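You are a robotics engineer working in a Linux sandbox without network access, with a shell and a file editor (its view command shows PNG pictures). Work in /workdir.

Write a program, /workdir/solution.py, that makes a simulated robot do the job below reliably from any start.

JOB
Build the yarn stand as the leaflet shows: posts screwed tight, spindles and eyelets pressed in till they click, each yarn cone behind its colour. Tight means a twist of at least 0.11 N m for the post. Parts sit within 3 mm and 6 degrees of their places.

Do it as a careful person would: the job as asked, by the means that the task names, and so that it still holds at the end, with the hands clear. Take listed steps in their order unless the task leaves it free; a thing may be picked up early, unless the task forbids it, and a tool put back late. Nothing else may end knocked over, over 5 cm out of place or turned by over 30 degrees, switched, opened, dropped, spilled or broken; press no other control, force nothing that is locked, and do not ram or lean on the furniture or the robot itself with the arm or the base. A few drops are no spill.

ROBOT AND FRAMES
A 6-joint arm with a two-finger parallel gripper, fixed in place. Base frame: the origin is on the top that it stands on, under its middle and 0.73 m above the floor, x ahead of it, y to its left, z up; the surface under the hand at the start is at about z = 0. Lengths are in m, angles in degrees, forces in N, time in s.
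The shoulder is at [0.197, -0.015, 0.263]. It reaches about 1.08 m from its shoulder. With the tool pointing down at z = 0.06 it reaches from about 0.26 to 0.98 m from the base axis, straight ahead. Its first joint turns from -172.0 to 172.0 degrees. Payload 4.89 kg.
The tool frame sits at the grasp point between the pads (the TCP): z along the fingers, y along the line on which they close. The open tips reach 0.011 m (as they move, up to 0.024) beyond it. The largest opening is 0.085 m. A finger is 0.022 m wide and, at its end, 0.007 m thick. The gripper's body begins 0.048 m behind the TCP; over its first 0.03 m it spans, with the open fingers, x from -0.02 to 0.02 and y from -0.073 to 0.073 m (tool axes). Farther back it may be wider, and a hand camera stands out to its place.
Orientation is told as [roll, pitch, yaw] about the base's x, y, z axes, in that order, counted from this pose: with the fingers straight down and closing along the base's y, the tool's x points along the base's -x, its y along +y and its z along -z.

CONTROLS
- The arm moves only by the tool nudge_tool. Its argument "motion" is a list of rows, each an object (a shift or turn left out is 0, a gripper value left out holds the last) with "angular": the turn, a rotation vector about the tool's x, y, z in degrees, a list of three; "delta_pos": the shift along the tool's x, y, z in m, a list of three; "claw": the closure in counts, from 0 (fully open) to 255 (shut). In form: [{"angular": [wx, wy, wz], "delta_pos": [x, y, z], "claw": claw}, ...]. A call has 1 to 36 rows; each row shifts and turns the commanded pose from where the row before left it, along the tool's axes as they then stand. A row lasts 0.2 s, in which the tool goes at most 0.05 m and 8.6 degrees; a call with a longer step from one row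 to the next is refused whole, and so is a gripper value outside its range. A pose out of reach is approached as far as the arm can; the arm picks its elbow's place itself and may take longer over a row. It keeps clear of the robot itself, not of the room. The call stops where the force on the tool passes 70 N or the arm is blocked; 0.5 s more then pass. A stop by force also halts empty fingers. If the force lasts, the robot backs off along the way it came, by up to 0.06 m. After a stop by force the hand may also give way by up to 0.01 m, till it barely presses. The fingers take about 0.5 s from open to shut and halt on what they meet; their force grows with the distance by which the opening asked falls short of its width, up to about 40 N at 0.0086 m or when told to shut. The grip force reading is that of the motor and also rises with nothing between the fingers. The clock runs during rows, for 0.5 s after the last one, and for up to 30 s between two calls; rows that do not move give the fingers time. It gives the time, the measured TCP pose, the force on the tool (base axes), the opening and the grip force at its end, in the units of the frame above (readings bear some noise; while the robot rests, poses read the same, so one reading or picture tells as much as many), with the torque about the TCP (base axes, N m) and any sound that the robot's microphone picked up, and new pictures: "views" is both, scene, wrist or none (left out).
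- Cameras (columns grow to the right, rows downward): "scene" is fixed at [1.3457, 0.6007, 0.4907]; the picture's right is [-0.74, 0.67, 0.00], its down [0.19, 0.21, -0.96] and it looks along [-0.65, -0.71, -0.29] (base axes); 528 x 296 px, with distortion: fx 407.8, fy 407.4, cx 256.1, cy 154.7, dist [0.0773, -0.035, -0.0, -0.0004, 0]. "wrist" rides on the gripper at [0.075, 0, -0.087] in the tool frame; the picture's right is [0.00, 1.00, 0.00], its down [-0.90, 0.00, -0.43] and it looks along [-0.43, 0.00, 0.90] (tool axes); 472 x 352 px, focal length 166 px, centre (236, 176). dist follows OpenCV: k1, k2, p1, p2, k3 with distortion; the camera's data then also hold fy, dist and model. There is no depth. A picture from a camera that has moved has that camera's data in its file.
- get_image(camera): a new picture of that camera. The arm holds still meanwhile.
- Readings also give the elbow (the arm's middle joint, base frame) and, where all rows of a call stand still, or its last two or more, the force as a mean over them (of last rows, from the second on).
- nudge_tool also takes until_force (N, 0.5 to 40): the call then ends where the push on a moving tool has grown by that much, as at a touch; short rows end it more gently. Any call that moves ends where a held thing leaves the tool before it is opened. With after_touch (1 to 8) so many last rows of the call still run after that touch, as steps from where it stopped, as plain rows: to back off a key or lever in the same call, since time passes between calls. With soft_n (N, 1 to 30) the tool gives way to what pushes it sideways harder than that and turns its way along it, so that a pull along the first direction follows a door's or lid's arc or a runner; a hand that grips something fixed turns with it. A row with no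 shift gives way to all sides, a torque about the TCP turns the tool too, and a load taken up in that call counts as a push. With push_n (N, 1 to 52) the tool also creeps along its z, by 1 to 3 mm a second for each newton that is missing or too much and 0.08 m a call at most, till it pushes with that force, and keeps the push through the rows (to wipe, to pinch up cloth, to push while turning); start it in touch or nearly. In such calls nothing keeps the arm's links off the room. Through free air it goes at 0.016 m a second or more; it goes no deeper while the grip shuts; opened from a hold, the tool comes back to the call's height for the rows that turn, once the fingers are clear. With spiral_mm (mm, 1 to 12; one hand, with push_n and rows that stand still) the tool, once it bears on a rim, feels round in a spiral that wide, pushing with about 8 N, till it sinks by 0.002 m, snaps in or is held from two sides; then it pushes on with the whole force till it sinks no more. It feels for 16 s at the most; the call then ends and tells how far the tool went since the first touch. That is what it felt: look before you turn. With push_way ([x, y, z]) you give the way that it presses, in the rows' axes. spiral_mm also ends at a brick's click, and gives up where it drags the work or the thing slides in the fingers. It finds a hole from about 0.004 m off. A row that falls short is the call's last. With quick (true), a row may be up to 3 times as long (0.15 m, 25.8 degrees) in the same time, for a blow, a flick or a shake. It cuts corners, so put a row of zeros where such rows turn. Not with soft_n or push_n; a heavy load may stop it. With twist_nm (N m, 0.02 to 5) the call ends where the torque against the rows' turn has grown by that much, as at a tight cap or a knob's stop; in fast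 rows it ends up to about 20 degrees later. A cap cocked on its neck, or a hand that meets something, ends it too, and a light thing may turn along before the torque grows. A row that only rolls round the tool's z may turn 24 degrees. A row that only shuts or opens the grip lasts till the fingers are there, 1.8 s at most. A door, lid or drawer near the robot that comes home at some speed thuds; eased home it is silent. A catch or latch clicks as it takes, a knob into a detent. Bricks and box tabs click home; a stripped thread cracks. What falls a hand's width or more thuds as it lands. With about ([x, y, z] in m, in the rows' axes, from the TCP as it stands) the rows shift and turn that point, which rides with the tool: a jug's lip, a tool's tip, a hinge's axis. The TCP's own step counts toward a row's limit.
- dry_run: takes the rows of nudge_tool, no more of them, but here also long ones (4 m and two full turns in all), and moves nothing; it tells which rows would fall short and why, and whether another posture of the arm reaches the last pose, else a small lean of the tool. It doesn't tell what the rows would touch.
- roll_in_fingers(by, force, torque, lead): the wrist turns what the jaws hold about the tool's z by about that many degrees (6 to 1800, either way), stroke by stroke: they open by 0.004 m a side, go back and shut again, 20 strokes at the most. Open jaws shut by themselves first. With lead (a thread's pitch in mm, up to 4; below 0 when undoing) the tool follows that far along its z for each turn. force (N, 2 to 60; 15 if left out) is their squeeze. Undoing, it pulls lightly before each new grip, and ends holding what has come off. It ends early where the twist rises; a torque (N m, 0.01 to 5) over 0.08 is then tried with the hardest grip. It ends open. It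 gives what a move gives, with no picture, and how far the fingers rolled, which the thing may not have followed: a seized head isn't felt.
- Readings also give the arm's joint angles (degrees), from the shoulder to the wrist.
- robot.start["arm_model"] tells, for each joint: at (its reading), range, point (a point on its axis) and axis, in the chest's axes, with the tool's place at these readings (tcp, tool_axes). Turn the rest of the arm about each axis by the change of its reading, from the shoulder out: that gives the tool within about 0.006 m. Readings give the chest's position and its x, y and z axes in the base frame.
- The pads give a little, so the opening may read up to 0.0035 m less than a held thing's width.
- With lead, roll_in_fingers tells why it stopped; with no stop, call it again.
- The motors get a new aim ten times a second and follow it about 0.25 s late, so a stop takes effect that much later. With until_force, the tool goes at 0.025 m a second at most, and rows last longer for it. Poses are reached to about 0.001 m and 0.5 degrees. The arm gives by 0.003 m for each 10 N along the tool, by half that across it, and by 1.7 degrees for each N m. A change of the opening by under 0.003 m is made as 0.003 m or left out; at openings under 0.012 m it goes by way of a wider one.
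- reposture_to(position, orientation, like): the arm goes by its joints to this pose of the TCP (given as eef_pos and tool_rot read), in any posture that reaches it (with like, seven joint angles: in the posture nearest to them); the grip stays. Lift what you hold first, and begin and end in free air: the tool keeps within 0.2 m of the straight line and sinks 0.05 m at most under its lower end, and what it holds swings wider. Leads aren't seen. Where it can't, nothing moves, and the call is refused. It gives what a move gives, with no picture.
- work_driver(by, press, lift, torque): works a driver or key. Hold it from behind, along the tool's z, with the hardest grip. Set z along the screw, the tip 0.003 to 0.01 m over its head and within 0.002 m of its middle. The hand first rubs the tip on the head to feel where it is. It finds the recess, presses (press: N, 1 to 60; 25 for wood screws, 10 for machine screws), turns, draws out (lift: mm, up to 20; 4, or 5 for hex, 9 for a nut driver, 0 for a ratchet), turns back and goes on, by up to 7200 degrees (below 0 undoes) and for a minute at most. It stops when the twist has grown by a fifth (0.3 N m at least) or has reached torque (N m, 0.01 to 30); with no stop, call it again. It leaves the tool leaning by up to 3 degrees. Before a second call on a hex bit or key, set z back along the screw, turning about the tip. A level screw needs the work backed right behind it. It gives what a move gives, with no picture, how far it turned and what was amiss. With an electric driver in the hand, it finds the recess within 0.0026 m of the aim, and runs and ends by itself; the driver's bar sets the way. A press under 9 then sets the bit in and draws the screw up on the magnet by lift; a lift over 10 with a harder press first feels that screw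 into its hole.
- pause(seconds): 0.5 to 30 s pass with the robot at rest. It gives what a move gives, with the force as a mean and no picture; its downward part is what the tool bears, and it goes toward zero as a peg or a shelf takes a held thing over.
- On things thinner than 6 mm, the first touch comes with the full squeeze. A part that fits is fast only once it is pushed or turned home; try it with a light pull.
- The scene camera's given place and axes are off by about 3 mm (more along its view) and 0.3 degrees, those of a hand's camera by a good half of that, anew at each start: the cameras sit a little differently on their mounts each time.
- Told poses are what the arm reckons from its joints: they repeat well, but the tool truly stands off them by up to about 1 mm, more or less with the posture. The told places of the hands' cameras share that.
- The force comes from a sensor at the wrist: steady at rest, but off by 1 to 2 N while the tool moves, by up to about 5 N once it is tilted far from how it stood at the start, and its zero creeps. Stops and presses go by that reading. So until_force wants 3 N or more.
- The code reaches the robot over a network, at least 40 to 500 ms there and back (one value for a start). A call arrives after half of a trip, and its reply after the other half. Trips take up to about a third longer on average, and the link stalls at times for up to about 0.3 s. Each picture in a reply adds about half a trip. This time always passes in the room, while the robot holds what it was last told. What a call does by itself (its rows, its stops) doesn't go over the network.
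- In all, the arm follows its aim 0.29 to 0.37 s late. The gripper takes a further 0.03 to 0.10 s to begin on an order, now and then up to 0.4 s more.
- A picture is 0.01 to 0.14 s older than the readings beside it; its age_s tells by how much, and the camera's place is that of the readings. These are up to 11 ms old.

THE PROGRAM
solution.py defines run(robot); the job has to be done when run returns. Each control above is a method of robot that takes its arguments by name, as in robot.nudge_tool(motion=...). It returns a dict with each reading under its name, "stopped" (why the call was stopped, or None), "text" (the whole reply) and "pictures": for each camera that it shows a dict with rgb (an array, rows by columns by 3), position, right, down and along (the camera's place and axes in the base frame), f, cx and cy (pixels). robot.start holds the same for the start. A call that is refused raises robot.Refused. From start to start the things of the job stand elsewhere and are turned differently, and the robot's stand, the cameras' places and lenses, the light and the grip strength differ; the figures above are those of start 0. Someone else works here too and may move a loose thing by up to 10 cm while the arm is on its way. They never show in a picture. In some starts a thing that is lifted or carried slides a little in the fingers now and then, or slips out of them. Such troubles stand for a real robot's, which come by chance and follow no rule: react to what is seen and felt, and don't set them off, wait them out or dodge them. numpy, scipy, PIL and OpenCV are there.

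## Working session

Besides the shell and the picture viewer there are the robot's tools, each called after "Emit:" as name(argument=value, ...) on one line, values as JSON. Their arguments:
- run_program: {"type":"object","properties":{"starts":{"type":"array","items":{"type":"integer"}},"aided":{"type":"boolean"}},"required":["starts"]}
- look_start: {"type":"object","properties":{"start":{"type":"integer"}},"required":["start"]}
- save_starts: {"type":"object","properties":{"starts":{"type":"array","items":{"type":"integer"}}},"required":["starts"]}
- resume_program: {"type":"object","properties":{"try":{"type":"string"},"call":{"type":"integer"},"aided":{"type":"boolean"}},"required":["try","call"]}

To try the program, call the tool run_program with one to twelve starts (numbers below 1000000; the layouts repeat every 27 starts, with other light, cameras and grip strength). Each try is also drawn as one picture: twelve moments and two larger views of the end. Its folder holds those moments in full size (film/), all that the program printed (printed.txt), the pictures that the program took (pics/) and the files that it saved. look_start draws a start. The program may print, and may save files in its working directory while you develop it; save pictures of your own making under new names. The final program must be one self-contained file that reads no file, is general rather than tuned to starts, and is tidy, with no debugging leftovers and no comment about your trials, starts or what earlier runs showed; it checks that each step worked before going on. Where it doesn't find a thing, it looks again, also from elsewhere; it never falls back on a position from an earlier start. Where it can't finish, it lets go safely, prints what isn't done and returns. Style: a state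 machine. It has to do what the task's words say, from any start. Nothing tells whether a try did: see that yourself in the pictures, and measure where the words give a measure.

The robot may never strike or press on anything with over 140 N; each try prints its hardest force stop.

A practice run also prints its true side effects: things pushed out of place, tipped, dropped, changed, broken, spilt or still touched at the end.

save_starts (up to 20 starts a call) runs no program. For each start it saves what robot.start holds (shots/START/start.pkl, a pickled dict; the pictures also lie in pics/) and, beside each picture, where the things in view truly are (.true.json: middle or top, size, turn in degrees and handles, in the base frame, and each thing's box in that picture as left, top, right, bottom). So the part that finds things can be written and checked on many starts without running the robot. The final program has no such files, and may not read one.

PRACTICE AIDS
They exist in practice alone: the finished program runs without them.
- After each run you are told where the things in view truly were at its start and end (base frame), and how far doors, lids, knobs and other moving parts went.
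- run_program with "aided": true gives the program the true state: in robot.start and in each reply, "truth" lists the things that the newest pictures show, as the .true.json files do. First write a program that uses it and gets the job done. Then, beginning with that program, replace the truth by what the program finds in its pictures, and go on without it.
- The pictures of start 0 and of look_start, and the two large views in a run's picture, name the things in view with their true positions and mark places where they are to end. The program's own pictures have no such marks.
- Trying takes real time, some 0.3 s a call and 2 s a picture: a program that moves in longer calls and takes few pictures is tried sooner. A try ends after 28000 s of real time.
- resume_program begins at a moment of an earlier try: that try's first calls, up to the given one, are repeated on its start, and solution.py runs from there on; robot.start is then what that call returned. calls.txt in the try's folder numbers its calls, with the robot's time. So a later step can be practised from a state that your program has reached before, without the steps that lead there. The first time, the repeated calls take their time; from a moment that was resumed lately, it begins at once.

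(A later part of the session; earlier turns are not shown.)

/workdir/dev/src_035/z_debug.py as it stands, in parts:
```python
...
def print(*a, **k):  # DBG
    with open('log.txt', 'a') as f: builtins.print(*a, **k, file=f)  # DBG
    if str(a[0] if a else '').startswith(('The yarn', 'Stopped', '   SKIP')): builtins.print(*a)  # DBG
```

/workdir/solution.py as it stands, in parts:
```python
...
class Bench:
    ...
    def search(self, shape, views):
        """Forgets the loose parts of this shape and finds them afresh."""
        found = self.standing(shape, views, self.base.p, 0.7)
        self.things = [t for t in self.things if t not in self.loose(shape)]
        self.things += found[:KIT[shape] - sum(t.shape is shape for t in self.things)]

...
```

Emit:
run_program(starts=[108,109,110,111,112,113,114,115,116,117,118,119])

```text
start 108: the program ran to its end; ended at 1071 s after 699 calls; force stops 0; side effects: none; picture: runs/036_start108/film.png
truly, at the start (base frame, m): cone holder middle [0.254, -0.407, 0.027], turned -146.0 degrees; yarn cone middle [0.865, -0.392, 0.051], turned -180.0 degrees; cone holder middle [0.058, -0.396, 0.019], turned 51.0 degrees; yarn cone middle [0.78, -0.292, 0.051], turned -180.0 degrees; cone holder middle [0.259, -0.544, 0.019], turned 170.0 degrees; yarn cone middle [0.78, -0.392, 0.051], turned -180.0 degrees; cone holder middle [0.176, -0.277, 0.027], turned 94.0 degrees; yarn cone middle [0.865, -0.292, 0.051], turned -180.0 degrees; guide bar middle [0.535, -0.207, 0.015], turned -180.0 degrees; post middle [0.69, -0.437, 0.095], turned -180.0 degrees; post middle [0.62, -0.437, 0.095], turned -180.0 degrees; cone spindle middle [0.295, -0.222, 0.057], turned -180.0 degrees; cone spindle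 middle [0.295, -0.292, 0.057], turned -180.0 degrees; cone spindle middle [0.235, -0.222, 0.057], turned -180.0 degrees; cone spindle middle [0.235, -0.292, 0.057], turned -180.0 degrees; eyelet middle [0.885, -0.21, 0.02], turned -180.0 degrees
truly, at the end (base frame, m): cone holder middle [0.646, -0.329, 0.049], turned -153.0 degrees; yarn cone middle [0.646, -0.33, 0.081], turned -170.0 degrees; cone holder middle [0.506, -0.329, 0.049], turned 90.0 degrees; yarn cone middle [0.574, -0.33, 0.081], turned -169.0 degrees; cone holder middle [0.437, -0.33, 0.049], turned 63.0 degrees; yarn cone middle [0.505, -0.329, 0.081], turned 170.0 degrees; cone holder middle [0.576, -0.329, 0.049], turned 145.0 degrees; yarn cone middle [0.436, -0.329, 0.081], turned 120.0 degrees; guide bar middle [0.541, -0.33, 0.177], turned -180.0 degrees; post middle [0.373, -0.33, 0.105], turned 168.0 degrees; post middle [0.709, -0.329, 0.105], turned -162.0 degrees; eyelet middle [0.436, -0.33, 0.185], turned 159.0 degrees; eyelet middle [0.506, -0.33, 0.185], turned -180.0 degrees; eyelet middle [0.576, -0.33, 0.185], turned -179.0 degrees; eyelet middle [0.646, -0.33, 0.185], turned -179.0 degrees; stand base middle [0.541, -0.317, 0.019], turned -180.0 degrees
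The yarn stand is built.

start 109: the program ran to its end; ended at 966 s after 640 calls; force stops 0; side effects: none; picture: runs/036_start109/film.png
truly, at the start (base frame, m): cone holder middle [0.398, -0.115, 0.027], turned 112.0 degrees; yarn cone middle [0.965, -0.342, 0.051], turned -180.0 degrees; cone holder middle [0.227, -0.378, 0.019], turned -134.0 degrees; yarn cone middle [0.88, -0.242, 0.051], turned -180.0 degrees; cone holder middle [0.312, -0.532, 0.019], turned 88.0 degrees; yarn cone middle [0.88, -0.342, 0.051], turned -180.0 degrees; cone holder middle [0.33, -0.328, 0.027], turned -109.0 degrees; yarn cone middle [0.965, -0.242, 0.051], turned -180.0 degrees; guide bar middle [0.635, -0.157, 0.015], turned -180.0 degrees; post middle [0.79, -0.387, 0.095], turned -180.0 degrees; post middle [0.72, -0.387, 0.095], turned -180.0 degrees; cone spindle middle [0.395, -0.172, 0.057], turned -180.0 degrees; cone spindle middle [0.395, -0.242, 0.057], turned -180.0 degrees; cone spindle middle [0.335, -0.172, 0.057], turned -180.0 degrees; cone spindle middle [0.335, -0.242, 0.057], turned -180.0 degrees; eyelet middle [0.985, -0.16, 0.02], turned -180.0 degrees
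truly, at the end (base frame, m): cone holder middle [0.745, -0.28, 0.049], turned 71.0 degrees; yarn cone middle [0.744, -0.28, 0.081], turned -160.0 degrees; cone holder middle [0.606, -0.279, 0.049], turned -95.0 degrees; yarn cone middle [0.675, -0.279, 0.081], turned -170.0 degrees; cone holder middle [0.676, -0.279, 0.049], turned 148.0 degrees; yarn cone middle [0.605, -0.279, 0.081], turned 170.0 degrees; cone holder middle [0.536, -0.279, 0.049], turned -62.0 degrees; yarn cone middle [0.536, -0.279, 0.081], turned 80.0 degrees; guide bar middle [0.641, -0.279, 0.177], turned 180.0 degrees; post middle [0.473, -0.279, 0.105], turned 178.0 degrees; post middle [0.809, -0.279, 0.105], turned -162.0 degrees; eyelet middle [0.536, -0.279, 0.185], turned 180.0 degrees; eyelet middle [0.606, -0.279, 0.185], turned 180.0 degrees; eyelet middle [0.676, -0.279, 0.185], turned 180.0 degrees; eyelet middle [0.746, -0.28, 0.185], turned 180.0 degrees; stand base middle [0.641, -0.267, 0.019], turned 180.0 degrees
The yarn stand is built.

start 110: the program ran to its end; ended at 1502 s after 906 calls; force stops 0; side effects: none; picture: runs/036_start110/film.png
truly, at the start (base frame, m): cone holder middle [0.44, -0.047, 0.019], turned -45.0 degrees; yarn cone middle [0.915, -0.392, 0.051], turned -180.0 degrees; cone holder middle [0.478, -0.422, 0.027], turned 127.0 degrees; yarn cone middle [0.83, -0.292, 0.051], turned -180.0 degrees; cone holder middle [0.317, -0.343, 0.027], turned 173.0 degrees; yarn cone middle [0.83, -0.392, 0.051], turned -180.0 degrees; cone holder middle [0.344, -0.444, 0.027], turned -25.0 degrees; yarn cone middle [0.915, -0.292, 0.051], turned -180.0 degrees; guide bar middle [0.585, -0.207, 0.015], turned -180.0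 degrees; post middle [0.74, -0.437, 0.095], turned -180.0 degrees; post middle [0.67, -0.437, 0.095], turned -180.0 degrees; cone spindle middle [0.345, -0.222, 0.057], turned -180.0 degrees; cone spindle middle [0.345, -0.292, 0.057], turned -180.0 degrees; cone spindle middle [0.285, -0.222, 0.057], turned -180.0 degrees; cone spindle middle [0.285, -0.292, 0.057], turned -180.0 degrees; eyelet middle [0.935, -0.21, 0.02], turned -180.0 degrees
truly, at the end (base frame, m): yarn cone middle [0.695, -0.33, 0.081], turned 178.0 degrees; cone holder middle [0.695, -0.331, 0.049], turned 85.0 degrees; yarn cone middle [0.624, -0.331, 0.081], turned -170.0 degrees; yarn cone middle [0.554, -0.331, 0.081], turned 170.0 degrees; yarn cone middle [0.485, -0.33, 0.081], turned 179.0 degrees; guide bar middle [0.59, -0.331, 0.177], turned -180.0 degrees; post middle [0.422, -0.331, 0.105], turned 167.0 degrees; post middle [0.758, -0.331, 0.105], turned -163.0 degrees; eyelet middle [0.485, -0.331, 0.185], turned -178.0 degrees; eyelet middle [0.555, -0.331, 0.185], turned 180.0 degrees; eyelet middle [0.625, -0.331, 0.185], turned 180.0 degrees; eyelet middle [0.695, -0.331, 0.185], turned 180.0 degrees; stand base middle [0.59, -0.319, 0.019], turned -180.0 degrees; parts board middle [0.59, -0.323, 0.011], turned 180.0 degrees; stand leaflet middle [0.59, -0.589, 0.133], turned 180.0 degrees
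Beginning again on the yellow yarn cone at -105 mm from the middle of the base: the yarn cone slipped out of the fingers.
Beginning again on the eyelet at -105 mm from the middle of the base: the eyelet slipped out of the fingers.
The yarn stand is built.

start 111: the program ran to its end; ended at 935 s after 643 calls; force stops 0; side effects: none; picture: runs/036_start111/film.png
truly, at the start (base frame, m): cone holder middle [0.238, -0.416, 0.019], turned -124.0 degrees; yarn cone middle [0.965, -0.392, 0.051], turned -180.0 degrees; cone holder middle [0.482, -0.137, 0.019], turned 2.0 degrees; yarn cone middle [0.88, -0.292, 0.051], turned -180.0 degrees; cone holder middle [0.377, -0.55, 0.019], turned 106.0 degrees; yarn cone middle [0.88, -0.392, 0.051], turned -180.0 degrees; cone holder middle [0.385, -0.467, 0.027], turned -177.0 degrees; yarn cone middle [0.965, -0.292, 0.051], turned -180.0 degrees; guide bar middle [0.635, -0.207, 0.015], turned -180.0 degrees; post middle [0.79, -0.437, 0.095], turned -180.0 degrees; post middle [0.72, -0.437, 0.095], turned -180.0 degrees; cone spindle middle [0.395, -0.222, 0.057], turned -180.0 degrees; cone spindle middle [0.395, -0.292, 0.057], turned -180.0 degrees; cone spindle middle [0.335, -0.222, 0.057], turned -180.0 degrees; cone spindle middle [0.335, -0.292, 0.057], turned -180.0 degrees; eyelet middle [0.985, -0.21, 0.02], turned -180.0 degrees
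truly, at the end (base frame, m): cone holder middle [0.605, -0.329, 0.049], turned -76.0 degrees; yarn cone middle [0.744, -0.328, 0.081], turned 170.0 degrees; yarn cone middle [0.676, -0.327, 0.081], turned 146.0 degrees; cone holder middle [0.675, -0.329, 0.049], turned 125.0 degrees; yarn cone middle [0.604, -0.328, 0.081], turned 170.0 degrees; cone holder middle [0.536, -0.329, 0.049], turned -178.0 degrees; yarn cone middle [0.537, -0.328, 0.081], turned 60.0 degrees; guide bar middle [0.641, -0.33, 0.177], turned 180.0 degrees; post middle [0.472, -0.329, 0.105], turned 178.0 degrees; post middle [0.808, -0.329, 0.105], turned -163.0 degrees; eyelet middle [0.536, -0.33, 0.185], turned -180.0 degrees; eyelet middle [0.606, -0.33, 0.185], turned -180.0 degrees; eyelet middle [0.676, -0.33, 0.185], turned -180.0 degrees; eyelet middle [0.746, -0.33, 0.185], turned -180.0 degrees; stand base middle [0.64, -0.317, 0.019], turned 180.0 degrees; parts board middle [0.64, -0.322, 0.011], turned -180.0 degrees
The yarn stand is built.

start 112: the program ran to its end; ended at 1013 s after 625 calls; force stops 0; side effects: none; picture: runs/036_start112/film.png
truly, at the start (base frame, m): cone holder middle [0.492, -0.135, 0.024], turned -81.0 degrees; yarn cone middle [0.723, -0.712, 0.051], turned 135.0 degrees; cone holder middle [0.145, -0.45, 0.019], turned -161.0 degrees; yarn cone middle [0.734, -0.581, 0.051], turned 135.0 degrees; cone holder middle [0.346, -0.395, 0.027], turned -63.0 degrees; yarn cone middle [0.663, -0.652, 0.051], turned 135.0 degrees; cone holder middle [0.303, -0.162, 0.027], turned -11.0 degrees; yarn cone middle [0.794, -0.641, 0.051], turned 135.0 degrees; guide bar middle [0.633, -0.342, 0.015], turned 133.0 degrees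; post middle [0.568, -0.62, 0.095], turned 135.0 degrees; post middle [0.518, -0.571, 0.095], turned 135.0 degrees; cone spindle middle [0.441, -0.189, 0.057], turned 135.0 degrees; cone spindle middle [0.391, -0.238, 0.057], turned 135.0 degrees; cone spindle middle [0.398, -0.146, 0.057], turned 135.0 degrees; cone spindle middle [0.349, -0.196, 0.057], turned 135.0 degrees; eyelet middle [0.866, -0.598, 0.02], turned 135.0 degrees
truly, at the end (base frame, m): cone holder middle [0.465, -0.365, 0.049], turned -108.0 degrees; yarn cone middle [0.613, -0.513, 0.081], turned 130.0 degrees; cone holder middle [0.514, -0.415, 0.049], turned 75.0 degrees; yarn cone middle [0.565, -0.464, 0.081], turned 140.0 degrees; cone holder middle [0.613, -0.514, 0.049], turned -163.0 degrees; yarn cone middle [0.515, -0.415, 0.081], turned 140.0 degrees; cone holder middle [0.564, -0.464, 0.049], turned -6.0 degrees; yarn cone middle [0.464, -0.366, 0.081], turned -90.0 degrees; guide bar middle [0.539, -0.439, 0.177], turned 135.0 degrees; post middle [0.42, -0.32, 0.105], turned 145.0 degrees; post middle [0.657, -0.558, 0.105], turned 148.0 degrees; eyelet middle [0.465, -0.365, 0.185], turned -169.0 degrees; eyelet middle [0.514, -0.414, 0.185], turned -159.0 degrees; eyelet middle [0.564, -0.464, 0.185], turned 129.0 degrees; eyelet middle [0.613, -0.513, 0.185], turned 129.0 degrees; stand base middle [0.547, -0.431, 0.019], turned 135.0 degrees
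The yarn stand is built.

start 113: the program ran to its end; ended at 929 s after 636 calls; force stops 0; side effects: none; picture: runs/036_start113/film.png
truly, at the start (base frame, m): cone holder middle [0.29, -0.268, 0.027], turned 78.0 degrees; yarn cone middle [0.965, -0.392, 0.051], turned -180.0 degrees; cone holder middle [0.215, -0.525, 0.019], turned -48.0 degrees; yarn cone middle [0.88, -0.292, 0.051], turned -180.0 degrees; cone holder middle [0.297, -0.543, 0.019], turned 51.0 degrees; yarn cone middle [0.88, -0.392, 0.051], turned -180.0 degrees; cone holder middle [0.314, -0.403, 0.027], turned 111.0 degrees; yarn cone middle [0.965, -0.292, 0.051], turned -180.0 degrees; guide bar middle [0.8, -0.133, 0.012], turned -171.0 degrees; post middle [0.79, -0.437, 0.095], turned -180.0 degrees; post middle [0.72, -0.437, 0.095], turned -180.0 degrees; cone spindle middle [0.395, -0.222, 0.057], turned -180.0 degrees; cone spindle middle [0.395, -0.292, 0.057], turned -180.0 degrees; cone spindle middle [0.335, -0.222, 0.057], turned -180.0 degrees; cone spindle middle [0.335, -0.292, 0.057], turned -180.0 degrees; eyelet middle [0.985, -0.21, 0.02], turned -180.0 degrees
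truly, at the end (base frame, m): yarn cone middle [0.748, -0.33, 0.081], turned 130.0 degrees; yarn cone middle [0.677, -0.331, 0.081], turned -170.0 degrees; cone holder middle [0.677, -0.331, 0.049], turned 62.0 degrees; yarn cone middle [0.609, -0.332, 0.081], turned 171.0 degrees; cone holder middle [0.747, -0.33, 0.049], turned 178.0 degrees; yarn cone middle [0.536, -0.332, 0.081], turned -30.0 degrees; guide bar middle [0.641, -0.332, 0.177], turned -179.0 degrees; post middle [0.473, -0.333, 0.105], turned 179.0 degrees; post middle [0.809, -0.33, 0.105], turned -164.0 degrees; eyelet middle [0.536, -0.333, 0.185], turned -168.0 degrees; eyelet middle [0.606, -0.332, 0.185], turned -180.0 degrees; eyelet middle [0.676, -0.332, 0.185], turned -179.0 degrees; eyelet middle [0.746, -0.331, 0.185], turned -180.0 degrees; stand base middle [0.641, -0.319, 0.019], turned -179.0 degrees; parts board middle [0.64, -0.323, 0.011], turned -180.0 degrees; stand leaflet middle [0.64, -0.589, 0.133], turned 180.0 degrees
The yarn stand is built.

start 114: the program ran to its end; ended at 1181 s after 708 calls; force stops 0; side effects: none; picture: runs/036_start114/film.png
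truly, at the start (base frame, m): cone holder middle [0.452, -0.429, 0.027], turned 125.0 degrees; yarn cone middle [0.915, -0.392, 0.051], turned 180.0 degrees; cone holder middle [0.4, -0.155, 0.026], turned 6.0 degrees; yarn cone middle [0.83, -0.292, 0.051], turned 180.0 degrees; cone holder middle [0.168, -0.396, 0.019], turned -16.0 degrees; yarn cone middle [0.83, -0.392, 0.051], turned 180.0 degrees; cone holder middle [0.224, -0.281, 0.027], turned 21.0 degrees; yarn cone middle [0.915, -0.292, 0.051], turned 180.0 degrees; guide bar middle [0.706, -0.153, 0.012], turned 0.0 degrees; post middle [0.74, -0.437, 0.095], turned 180.0 degrees; post middle [0.67, -0.437, 0.095], turned 180.0 degrees; cone spindle middle [0.345, -0.222, 0.057], turned 180.0 degrees; cone spindle middle [0.345, -0.292, 0.057], turned 180.0 degrees; cone spindle middle [0.285, -0.222, 0.057], turned 180.0 degrees; cone spindle middle [0.285, -0.292, 0.057], turned 180.0 degrees; eyelet middle [0.935, -0.21, 0.02], turned 180.0 degrees
truly, at the end (base frame, m): cone holder middle [0.696, -0.331, 0.049], turned 115.0 degrees; yarn cone middle [0.695, -0.331, 0.081], turned 179.0 degrees; cone holder middle [0.486, -0.332, 0.049], turned -93.0 degrees; yarn cone middle [0.624, -0.332, 0.081], turned -174.0 degrees; cone holder middle [0.556, -0.331, 0.049], turned 28.0 degrees; yarn cone middle [0.555, -0.332, 0.081], turned 170.0 degrees; cone holder middle [0.625, -0.332, 0.049], turned 73.0 degrees; yarn cone middle [0.486, -0.331, 0.081], turned 120.0 degrees; guide bar middle [0.591, -0.332, 0.177], turned 0.0 degrees; post middle [0.422, -0.331, 0.105], turned 166.0 degrees; post middle [0.758, -0.332, 0.105], turned -164.0 degrees; eyelet middle [0.486, -0.332, 0.185], turned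 158.0 degrees; eyelet middle [0.556, -0.332, 0.185], turned 180.0 degrees; eyelet middle [0.626, -0.332, 0.185], turned 157.0 degrees; eyelet middle [0.696, -0.332, 0.185], turned -180.0 degrees; stand base middle [0.59, -0.319, 0.019], turned 180.0 degrees
Beginning again on the cone holder at +35 mm from the middle of the base: the cone holder slipped out of the fingers.
Beginning again on the cone holder at +35 mm from the middle of the base: the cone holder slipped out of the fingers.
The yarn stand is built.

start 115: the program ran to its end; ended at 1069 s after 780 calls; force stops 0; side effects: none; picture: runs/036_start115/film.png
truly, at the start (base frame, m): cone holder middle [0.449, -0.078, 0.019], turned 11.0 degrees; yarn cone middle [0.915, -0.342, 0.051], turned 180.0 degrees; cone holder middle [0.236, -0.261, 0.027], turned 120.0 degrees; yarn cone middle [0.83, -0.242, 0.051], turned 180.0 degrees; cone holder middle [0.285, -0.443, 0.024], turned 154.0 degrees; yarn cone middle [0.83, -0.342, 0.051], turned 180.0 degrees; cone holder middle [0.154, -0.292, 0.019], turned -177.0 degrees; yarn cone middle [0.915, -0.242, 0.051], turned 180.0 degrees; guide bar middle [0.585, -0.157, 0.015], turned 180.0 degrees; post middle [0.74, -0.387, 0.095], turned 180.0 degrees; post middle [0.67, -0.387, 0.095], turned 180.0 degrees; cone spindle middle [0.345, -0.172, 0.057], turned 180.0 degrees; cone spindle middle [0.345, -0.242, 0.057], turned 180.0 degrees; cone spindle middle [0.285, -0.172, 0.057], turned 180.0 degrees; cone spindle middle [0.285, -0.242, 0.057], turned 180.0 degrees; eyelet middle [0.935, -0.16, 0.02], turned -180.0 degrees
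truly, at the end (base frame, m): cone holder middle [0.696, -0.28, 0.049], turned -28.0 degrees; yarn cone middle [0.696, -0.28, 0.081], turned -170.0 degrees; cone holder middle [0.626, -0.28, 0.049], turned 159.0 degrees; yarn cone middle [0.627, -0.28, 0.081], turned 150.0 degrees; cone holder middle [0.486, -0.282, 0.049], turned 83.0 degrees; yarn cone middle [0.554, -0.283, 0.081], turned -167.0 degrees; cone holder middle [0.555, -0.282, 0.049], turned -129.0 degrees; yarn cone middle [0.487, -0.281, 0.081], turned -150.0 degrees; guide bar middle [0.591, -0.281, 0.177], turned -180.0 degrees; post middle [0.423, -0.283, 0.105], turned 178.0 degrees; post middle [0.759, -0.28, 0.105], turned -165.0 degrees; eyelet middle [0.486, -0.282, 0.185], turned 159.0 degrees; eyelet middle [0.556, -0.282, 0.185], turned -180.0 degrees; eyelet middle [0.626, -0.281, 0.185], turned 180.0 degrees; eyelet middle [0.696, -0.281, 0.185], turned -179.0 degrees; stand base middle [0.591, -0.269, 0.019], turned -180.0 degrees
The yarn stand is built.

start 116: the program ran to its end; ended at 967 s after 642 calls; force stops 0; side effects: none; picture: runs/036_start116/film.png
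truly, at the start (base frame, m): cone holder middle [0.409, -0.437, 0.027], turned 19.0 degrees; yarn cone middle [0.915, -0.392, 0.051], turned -180.0 degrees; cone holder middle [0.391, -0.082, 0.019], turned -99.0 degrees; yarn cone middle [0.83, -0.292, 0.051], turned -180.0 degrees; cone holder middle [0.327, -0.535, 0.019], turned -81.0 degrees; yarn cone middle [0.83, -0.392, 0.051], turned -180.0 degrees; cone holder middle [0.502, -0.438, 0.027], turned 47.0 degrees; yarn cone middle [0.915, -0.292, 0.051], turned -180.0 degrees; guide bar middle [0.633, -0.044, 0.007], turned -171.0 degrees; post middle [0.74, -0.437, 0.095], turned -180.0 degrees; post middle [0.67, -0.437, 0.095], turned -180.0 degrees; cone spindle middle [0.345, -0.222, 0.057], turned -180.0 degrees; cone spindle middle [0.345, -0.292, 0.057], turned -180.0 degrees; cone spindle middle [0.285, -0.222, 0.057], turned -180.0 degrees; cone spindle middle [0.285, -0.292, 0.057], turned -180.0 degrees; eyelet middle [0.935, -0.21, 0.02], turned -180.0 degrees
truly, at the end (base frame, m): cone holder middle [0.486, -0.328, 0.049], turned 19.0 degrees; yarn cone middle [0.697, -0.329, 0.081], turned 122.0 degrees; cone holder middle [0.625, -0.329, 0.049], turned -99.0 degrees; yarn cone middle [0.625, -0.328, 0.081], turned -170.0 degrees; cone holder middle [0.555, -0.328, 0.049], turned -74.0 degrees; yarn cone middle [0.555, -0.328, 0.081], turned 170.0 degrees; cone holder middle [0.695, -0.329, 0.049], turned 23.0 degrees; yarn cone middle [0.485, -0.327, 0.081], turned 120.0 degrees; guide bar middle [0.59, -0.328, 0.177], turned 180.0 degrees; post middle [0.422, -0.328, 0.105], turned 166.0 degrees; post middle [0.758, -0.329, 0.105], turned -166.0 degrees; eyelet middle [0.485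, -0.328, 0.185], turned 158.0 degrees; eyelet middle [0.555, -0.328, 0.185], turned 180.0 degrees; eyelet middle [0.625, -0.328, 0.185], turned 179.0 degrees; eyelet middle [0.695, -0.329, 0.185], turned 179.0 degrees; stand base middle [0.59, -0.317, 0.019], turned 180.0 degrees
Beginning again on the cone holder at -35 mm from the middle of the base: the cone holder slipped out of the fingers.
The yarn stand is built.

start 117: the program ran to its end; ended at 992 s after 621 calls; force stops 0; side effects: none; picture: runs/036_start117/film.png
truly, at the start (base frame, m): cone holder middle [0.286, -0.381, 0.027], turned -164.0 degrees; yarn cone middle [0.865, -0.342, 0.051], turned 180.0 degrees; cone holder middle [0.102, -0.246, 0.019], turned 67.0 degrees; yarn cone middle [0.78, -0.242, 0.051], turned 180.0 degrees; cone holder middle [0.564, -0.406, 0.027], turned 6.0 degrees; yarn cone middle [0.78, -0.342, 0.051], turned 180.0 degrees; cone holder middle [0.24, -0.491, 0.019], turned -97.0 degrees; yarn cone middle [0.865, -0.242, 0.051], turned 180.0 degrees; guide bar middle [0.513, -0.143, 0.015], turned -12.0 degrees; post middle [0.69, -0.387, 0.095], turned 180.0 degrees; post middle [0.62, -0.387, 0.095], turned 180.0 degrees; cone spindle middle [0.295, -0.172, 0.057], turned 180.0 degrees; cone spindle middle [0.295, -0.242, 0.057], turned 180.0 degrees; cone spindle middle [0.235, -0.172, 0.057], turned 180.0 degrees; cone spindle middle [0.235, -0.242, 0.057], turned 180.0 degrees; eyelet middle [0.885, -0.16, 0.02], turned 180.0 degrees
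truly, at the end (base frame, m): cone holder middle [0.436, -0.278, 0.049], turned -134.0 degrees; yarn cone middle [0.644, -0.279, 0.081], turned -170.0 degrees; cone holder middle [0.506, -0.278, 0.049], turned 157.0 degrees; yarn cone middle [0.576, -0.277, 0.081], turned -170.0 degrees; cone holder middle [0.646, -0.279, 0.049], turned 56.0 degrees; yarn cone middle [0.505, -0.278, 0.081], turned 170.0 degrees; cone holder middle [0.576, -0.278, 0.049], turned -68.0 degrees; yarn cone middle [0.436, -0.277, 0.081], turned 120.0 degrees; guide bar middle [0.54, -0.279, 0.177], turned 0.0 degrees; post middle [0.373, -0.278, 0.105], turned 166.0 degrees; post middle [0.709, -0.279, 0.105], turned -165.0 degrees; eyelet middle [0.435, -0.279, 0.185], turned 155.0 degrees; eyelet middle [0.505, -0.279, 0.185], turned 180.0 degrees; eyelet middle [0.575, -0.279, 0.185], turned -180.0 degrees; eyelet middle [0.645, -0.279, 0.185], turned 179.0 degrees; stand base middle [0.541, -0.267, 0.019], turned 180.0 degrees
The yarn stand is built.

start 118: the program ran to its end; ended at 914 s after 625 calls; force stops 0; side effects: none; picture: runs/036_start118/film.png
truly, at the start (base frame, m): cone holder middle [0.325, -0.098, 0.019], turned -117.0 degrees; yarn cone middle [0.865, -0.392, 0.051], turned -180.0 degrees; cone holder middle [0.119, -0.333, 0.019], turned 2.0 degrees; yarn cone middle [0.78, -0.292, 0.051], turned -180.0 degrees; cone holder middle [0.199, -0.347, 0.027], turned -141.0 degrees; yarn cone middle [0.78, -0.392, 0.051], turned -180.0 degrees; cone holder middle [0.292, -0.48, 0.027], turned -87.0 degrees; yarn cone middle [0.865, -0.292, 0.051], turned -180.0 degrees; guide bar middle [0.535, -0.207, 0.015], turned -180.0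 degrees; post middle [0.69, -0.437, 0.095], turned -180.0 degrees; post middle [0.62, -0.437, 0.095], turned -180.0 degrees; cone spindle middle [0.295, -0.222, 0.057], turned -180.0 degrees; cone spindle middle [0.295, -0.292, 0.057], turned -180.0 degrees; cone spindle middle [0.235, -0.222, 0.057], turned -180.0 degrees; cone spindle middle [0.235, -0.292, 0.057], turned -180.0 degrees; eyelet middle [0.885, -0.21, 0.02], turned -180.0 degrees
truly, at the end (base frame, m): cone holder middle [0.436, -0.329, 0.049], turned -37.0 degrees; yarn cone middle [0.649, -0.329, 0.081], turned -115.0 degrees; cone holder middle [0.506, -0.329, 0.049], turned 63.0 degrees; yarn cone middle [0.579, -0.33, 0.081], turned -167.0 degrees; cone holder middle [0.577, -0.329, 0.049], turned -113.0 degrees; yarn cone middle [0.505, -0.329, 0.081], turned 171.0 degrees; cone holder middle [0.647, -0.329, 0.049], turned -98.0 degrees; yarn cone middle [0.436, -0.328, 0.081], turned 120.0 degrees; guide bar middle [0.542, -0.329, 0.177], turned -180.0 degrees; post middle [0.374, -0.33, 0.105], turned 169.0 degrees; post middle [0.71, -0.329, 0.105], turned -163.0 degrees; eyelet middle [0.437, -0.33, 0.185], turned 152.0 degrees; eyelet middle [0.507, -0.329, 0.185], turned -180.0 degrees; eyelet middle [0.577, -0.329, 0.185], turned -180.0 degrees; eyelet middle [0.647, -0.329, 0.185], turned -179.0 degrees; stand base middle [0.541, -0.317, 0.019], turned -180.0 degrees
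The yarn stand is built.

start 119: the program ran to its end; ended at 887 s after 651 calls; force stops 0; side effects: none; picture: runs/036_start119/film.png
truly, at the start (base frame, m): cone holder middle [0.236, -0.484, 0.019], turned 69.0 degrees; yarn cone middle [0.965, -0.342, 0.051], turned -180.0 degrees; cone holder middle [0.221, -0.39, 0.019], turned 153.0 degrees; yarn cone middle [0.88, -0.242, 0.051], turned -180.0 degrees; cone holder middle [0.52, -0.396, 0.027], turned 120.0 degrees; yarn cone middle [0.88, -0.342, 0.051], turned -180.0 degrees; cone holder middle [0.344, -0.309, 0.027], turned -82.0 degrees; yarn cone middle [0.965, -0.242, 0.051], turned -180.0 degrees; guide bar middle [0.443, -0.106, 0.014], turned -173.0 degrees; post middle [0.79, -0.387, 0.095], turned -180.0 degrees; post middle [0.72, -0.387, 0.095], turned -180.0 degrees; cone spindle middle [0.395, -0.172, 0.057], turned -180.0 degrees; cone spindle middle [0.395, -0.242, 0.057], turned -180.0 degrees; cone spindle middle [0.335, -0.172, 0.057], turned -180.0 degrees; cone spindle middle [0.335, -0.242, 0.057], turned -180.0 degrees; eyelet middle [0.985, -0.16, 0.02], turned -180.0 degrees
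truly, at the end (base frame, m): cone holder middle [0.606, -0.278, 0.049], turned 118.0 degrees; yarn cone middle [0.745, -0.279, 0.081], turned -125.0 degrees; cone holder middle [0.676, -0.279, 0.049], turned -155.0 degrees; yarn cone middle [0.675, -0.278, 0.081], turned -170.0 degrees; cone holder middle [0.746, -0.278, 0.049], turned 64.0 degrees; yarn cone middle [0.605, -0.278, 0.081], turned 170.0 degrees; cone holder middle [0.536, -0.278, 0.049], turned -74.0 degrees; yarn cone middle [0.537, -0.279, 0.081], turned 80.0 degrees; guide bar middle [0.641, -0.279, 0.177], turned 180.0 degrees; post middle [0.473, -0.279, 0.105], turned 176.0 degrees; post middle [0.809, -0.279, 0.105], turned -164.0 degrees; eyelet middle [0.536, -0.279, 0.185], turned 180.0 degrees; eyelet middle [0.606, -0.279, 0.185], turned -180.0 degrees; eyelet middle [0.676, -0.279, 0.185], turned -180.0 degrees; eyelet middle [0.746, -0.279, 0.185], turned -180.0 degrees; stand base middle [0.641, -0.267, 0.019], turned -180.0 degrees
The yarn stand is built.
```

```bash
cd /workdir; cmp solution.py dev/final_036.py && echo same; ls runs | tail -3; cat shots/0/pics/*wrist*.true.json 2>/dev/null | head -c 700; echo; python - <<'E'
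import glob,re,collections,numpy as np
np.set_printoptions(precision=2,suppress=True,linewidth=200)
def arr(s): return np.array([float(x) for x in s.split()])
C=collections.defaultdict(list);H=[]
for d in sorted(glob.glob('runs/03[035]_*')):
    cur=None
    for l in open(d+'/log.txt'):
        m=re.match(r' *[\d.]+ FIND (.*) at (\S+)',l)
        if m: cur=(m[1].split()[-1],m[2]); first=True
        if 'check yarn cone' in l and first:
            q=float(l.split(' q ')[1].split()[0])
            if q>0.5: C[cur[1]].append(arr(re.search(r'\[(.*?)\]',l)[1])); first=False
        if 'check cone holder' in l: H.append(arr(re.search(r'\[(.*?)\]',l)[1]))
for k,v in C.items():
    v=np.array(v); r=np.hypot(v[:,0],v[:,1]); print(k,len(v),'mean',v.mean(0)[:5],'sd',v.std(0)[:5],'r',np.percentile(r,[50,90,100]))
v=np.array(H); print('holder',v.mean(0),v.std(0),np.percentile(np.hypot(v[:,0],v[:,1]),[50,90,100]))
E
cat dev/src/e_arm.py
```

```text
same
036_start117
036_start118
036_start119
{"time_s": 0.0, "things": [{"name": "cone holder", "centre": [0.254, -0.407, 0.027], "size": [0.044, 0.044, 0.038], "yaw": -146.0, "tilt": 0, "foot_top_z": [0.008, 0.046], "box": [309, 172, 328, 190]}, {"name": "yarn cone", "centre": [0.865, -0.392, 0.051], "size": [0.054, 0.051, 0.085], "yaw": -180.0, "tilt": 0, "foot_top_z": [0.008, 0.093]}, {"name": "cone holder", "centre": [0.058, -0.396, 0.019], "size": [0.044, 0.044, 0.038], "yaw": 51.0, "tilt": 0, "foot_top_z": [0.0, 0.038], "box": [329, 89, 354, 111]}, {"name": "yarn cone", "centre": [0.78, -0.292, 0.051], "size": [0.054, 0.051, 0.085], "yaw": -180.0, "tilt": 0, "foot_top_z": [0.008, 0.093]}, {"name": "cone holder", "centre": [0.259,
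+105 36 mean [-0.08 -0.    1.   -0.01 -0.41] sd [0.5  0.56 0.65 0.14 0.22] r [0.56 1.27 1.51]
+35 36 mean [ 0.34  0.17 -0.45 -0.02 -0.44] sd [0.54 0.39 0.54 0.13 0.18] r [0.64 1.17 1.49]
-35 36 mean [ 0.06 -0.02 -0.14 -0.04 -0.53] sd [0.47 0.49 0.43 0.13 0.21] r [0.55 0.9  1.7 ]
-105 36 mean [-0.06 -0.16  0.47 -0.02 -0.56] sd [0.49 0.62 0.72 0.11 0.26] r [0.67 1.24 1.48]
holder [-0.06 -0.04  0.34  0.05 -0.16  0.  ] [0.42 0.44 0.52 0.26 0.19 0.  ] [0.54 0.9  1.43]


# ---------------------------------------------------------------- the arm

SHOULDER = np.array([0.06, 0, 0.263])
UPPER_ARM, FOREARM = 0.425, 0.392
SHORTEST_SPAN, LONGEST_SPAN = 0.15, 0.815       # from the shoulder to the forearm's end
ROLL_LIMIT = 166                                # of the last joint
FROM_WRIST, FROM_FOREARM, FROM_ELBOW = 6, 18, 32   # where these links begin among the arm's balls
GIVE = 0.0003                                   # of the arm along the tool, for each newton


def wrist_frame(tool):
    """The middle of the wrist, the axes of its first two joints, and the end of the forearm."""
    wrist = tool.p - 0.242 * tool.axis
    x, y, _ = wrist - SHOULDER
    first = np.arctan2(y, x) - np.arcsin(min(0.134 / np.hypot(x, y), 1))
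    side = np.array([-np.sin(first), np.cos(first), 0])
    out = unit(np.cross(tool.axis, side))
    return wrist, side, out, wrist - 0.1 * out - 0.127 * side


def posture(tool):
    """The first and the last joint angle, and the arm's span, at a tool pose."""
    _, side, out, end = wrist_frame(tool)
    ahead = -tool.R[:, 0]
    last = np.arctan2(np.cross(out, ahead) @ tool.axis, out @ ahead)
    return np.degrees(np.arctan2(-side[0], side[1])), np.degrees(last), np.linalg.norm(end - SHOULDER)


def link_balls(tool):
    """Centres and radii of balls that cover the arm at a tool pose, from the hand to the shoulder."""
    wrist, side, out, end = wrist_frame(tool)
    span, way = np.linalg.norm(end - SHOULDER), unit(end - SHOULDER)
    along = min((UPPER_ARM ** 2 - FOREARM ** 2 + span ** 2) / (2 * span), UPPER_ARM)
    elbow = SHOULDER + along * way + np.sqrt(UPPER_ARM ** 2 - along ** 2) * np.cross(way, side)
    links = [(tool.p - 0.135 * tool.axis, wrist, 0.040, 6), (wrist - 0.025 * tool.axis, wrist, 0.043, 2),
             (wrist, wrist - 0.125 * out, 0.045, 5), (end + 0.1 * side, end, 0.043, 5),
             (end + 0.01 * unit(end - elbow), elbow, 0.062, 14), (elbow, elbow + 0.15 * side, 0.07, 4),
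             (elbow + 0.13 * side, SHOULDER + 0.15 * side, 0.07, 9)]
    return (np.concatenate([np.linspace(a, b, count) for a, b, _, count in links]),
            np.concatenate([[radius] * count for _, _, radius, count in links]))


def overreach(tool):
    """By how much a pose is too far from the shoulder, or too near to it."""
    span = posture(tool)[2]
    return max(span - LONGEST_SPAN, SHORTEST_SPAN - span, 0)


def reachable(tool):
    return abs(posture(tool)[1]) < ROLL_LIMIT and not overreach(tool)


def within_reach(tool):
    """The pose, moved towards or away from the robot as far as it takes to be reached."""
    outward = unit((tool.p - SHOULDER) * [1, 1, 0])
    for _ in range(80):
        span = posture(tool)[2]
        if SHORTEST_SPAN < span < LONGEST_SPAN:
            break
        tool = tool.shifted(outward * (0.005 if span <= SHORTEST_SPAN else -0.005))
    return tool


def pointing(position, yaw, axis=-Z):
    return Pose(position, swing(-Z, axis) @ turn(Z, yaw) @ DOWN)


def yaw_of(tool):
    ahead = swing(tool.axis, -Z) @ -tool.R[:, 0]
    return np.degrees(np.arctan2(ahead[1], ahead[0]))


def between(a, b, stride=0.045, twist=8.0):
    """Poses on the way from a to b, turning the way round that the last joint allows."""
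    (first_a, last_a, _), (first_b, last_b, _) = posture(a), posture(b)
    spin = wrap(first_b - first_a) - (last_b - last_a)
    spin += wrap(yaw_of(b) - yaw_of(a) - spin)
    count = int(max(np.linalg.norm(b.p - a.p) / stride,
                    (abs(spin) + 1.3 * angle(a.axis, b.axis)) / twist)) + 1
    return [pointing(a.p + t * (b.p - a.p), yaw_of(a) + t * spin, unit(a.axis + t * (b.axis - a.axis)))
            for t in np.arange(1, count + 1) / count]


def rows_through(poses):
    steps = [a.step_to(b) for a, b in zip(poses, poses[1:])]
    return [{'delta_pos': s[:3].round(6).tolist(), 'angular': np.degrees(s[3:]).round(4).tolist()}
            for s in steps]


class Arm:
    """Moves the arm, and keeps its readings and the pose that it is commanded to (the aim)."""

    def __init__(self, robot):
        self.robot, self.camera, self.clicked = robot, Camera(), False
        self.read(robot.start)
        self.aim = self.pose
        self.shots = 0  # DBG

    def read(self, reply):
        attitude = Rotation.from_euler('xyz', reply['tool_rot'], degrees=True).as_matrix()
        self.pose = Pose(reply['eef_pos'], attitude @ DOWN)
        self.force = np.array(reply.get('mean force', reply['wrist_force']))
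        self.torque = np.array(reply['ft_torque'])
        self.opening, self.roll = reply['opening'], reply['joint angles'][-1]
        self.stopped = (reply['stopped'] or reply.get('out of reach, approached as far as the arm can')
                        or next((remark for remark in reply if 'leant on' in remark), None))
        self.lost_hold = 'left the tool' in (self.stopped or '')
        self.clicked |= any(sound in str(reply.get('heard')) for sound in ('snap', 'click'))
        self.time, self.squeeze = reply['time'], reply['grasp_force']  # DBG
        if 'leant' in reply['text']: print('   LEANT', [k for k in reply if 'leant' in k])  # DBG
        if reply.get('heard') or (self.stopped and 'asked' not in self.stopped): print('   !', self.time, reply.get('heard'), self.stopped)  # DBG

    def look(self):
        reply = self.robot.get_image(camera='wrist')
        view = View(reply['pictures']['wrist'], self.opening, self.camera)
        self.shots += 1  # DBG
        view.number, view.truth = self.shots, reply.get('truth')  # DBG
        return view

    def follow(self, poses, opening=None, **options):
        """Runs through the poses, one row each. Tells whether it got to the end."""
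        for first in range(0, len(poses), 36):
            part = poses[first:first + 36]
            rows = rows_through([self.aim] + part)
            if opening is not None:
                rows[0]['claw'] = self.claw(opening)
            self.read(self.robot.nudge_tool(motion=rows, **options))
            if self.stopped:
                self.aim = self.pose
                return False
            self.aim = part[-1]
        return True

    def move(self, goal, stride=0.045, **options):
        return self.follow(between(self.aim, goal, stride), **options)

    def feel(self, shift, force, stride=0.005):
        """Shifts the tool until it meets that force. Tells whether it met something."""
        start = self.aim
        if self.move(start.shifted(shift), stride, until_force=force):
            return False
        if 'force on the tool changed' in self.stopped:
            way = unit(shift)
            self.aim = start.shifted(way * ((self.pose.p - start.p) @ way))
        return True

    def ease_aim(self, share=0.3):
        """In free air: draws the aim towards the measured pose, so that it can't drift away."""
        step = self.aim.step_to(self.pose)
        self.aim = self.pose if np.linalg.norm(step[:3]) > 0.004 else self.aim.stepped(share * step)

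    def rest(self):
        self.read(self.robot.pause(seconds=0.5))

    def grip(self, opening):
        self.read(self.robot.nudge_tool(motion=[{'claw': self.claw(opening)}]))

    @staticmethod
    def claw(opening):
        return int(np.clip(round(255 * (1 - opening / FULL_OPENING)), 0, 255))

    def can_follow(self, route):
        """Tells whether the arm could run through these poses, as far as its own build goes."""
        every = len(route) // 30 + 1
        poses = [self.aim] + route[every - 1:-1:every] + route[-1:]
        try:
            reply = self.robot.dry_run(motion=rows_through(poses))
        except self.robot.Refused:
            print('   dry run refused', __import__('traceback').format_exc()[-200:])  # DBG
            return True
        if reply.get('would fall short'): print('   dry run', reply['text'][:300])  # DBG
        return not reply.get('would fall short')
```

```bash
cd /workdir && ls && cmp solution.py dev/final_036.py && echo same && ls runs | tail -30 && ls runs/036_start113 && ls runs/036_start113/pics | head -100 && cat runs/036_start113/printed.txt
```

```text
__pycache__
dev
pics
runs
shots
solution.py
start0
same
033_start64
033_start67
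033_start71
033_start79
033_start85
034_start85
035_start101
035_start102
035_start103
035_start104
035_start81
035_start86
035_start88
035_start89
035_start92
035_start95
035_start96
035_start97
036_start108
036_start109
036_start110
036_start111
036_start112
036_start113
036_start114
036_start115
036_start116
036_start117
036_start118
036_start119
calls.txt
film
film.png
pics
printed.txt
solution.py
000_scene.json
000_scene.png
000_wrist.json
000_wrist.png
003_wrist.json
003_wrist.png
007_wrist.json
007_wrist.png
010_wrist.json
010_wrist.png
014_wrist.json
014_wrist.png
017_wrist.json
017_wrist.png
021_wrist.json
021_wrist.png
025_wrist.json
025_wrist.png
029_wrist.json
029_wrist.png
032_wrist.json
032_wrist.png
037_wrist.json
037_wrist.png
041_wrist.json
041_wrist.png
050_wrist.json
050_wrist.png
052_wrist.json
052_wrist.png
094_wrist.json
094_wrist.png
098_wrist.json
098_wrist.png
102_wrist.json
102_wrist.png
110_wrist.json
110_wrist.png
112_wrist.json
112_wrist.png
156_wrist.json
156_wrist.png
160_wrist.json
160_wrist.png
164_wrist.json
164_wrist.png
171_wrist.json
171_wrist.png
173_wrist.json
173_wrist.png
188_wrist.json
188_wrist.png
192_wrist.json
192_wrist.png
195_wrist.json
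195_wrist.png
203_wrist.json
203_wrist.png
205_wrist.json
205_wrist.png
225_wrist.json
225_wrist.png
238_wrist.json
238_wrist.png
242_wrist.json
242_wrist.png
245_wrist.json
245_wrist.png
253_wrist.json
253_wrist.png
255_wrist.json
255_wrist.png
268_wrist.json
268_wrist.png
272_wrist.json
272_wrist.png
275_wrist.json
275_wrist.png
283_wrist.json
283_wrist.png
285_wrist.json
285_wrist.png
296_wrist.json
296_wrist.png
302_wrist.json
302_wrist.png
305_wrist.json
305_wrist.png
312_wrist.json
312_wrist.png
314_wrist.json
314_wrist.png
324_wrist.json
324_wrist.png
329_wrist.json
329_wrist.png
332_wrist.json
332_wrist.png
334_wrist.json
334_wrist.png
The yarn stand is built.
```

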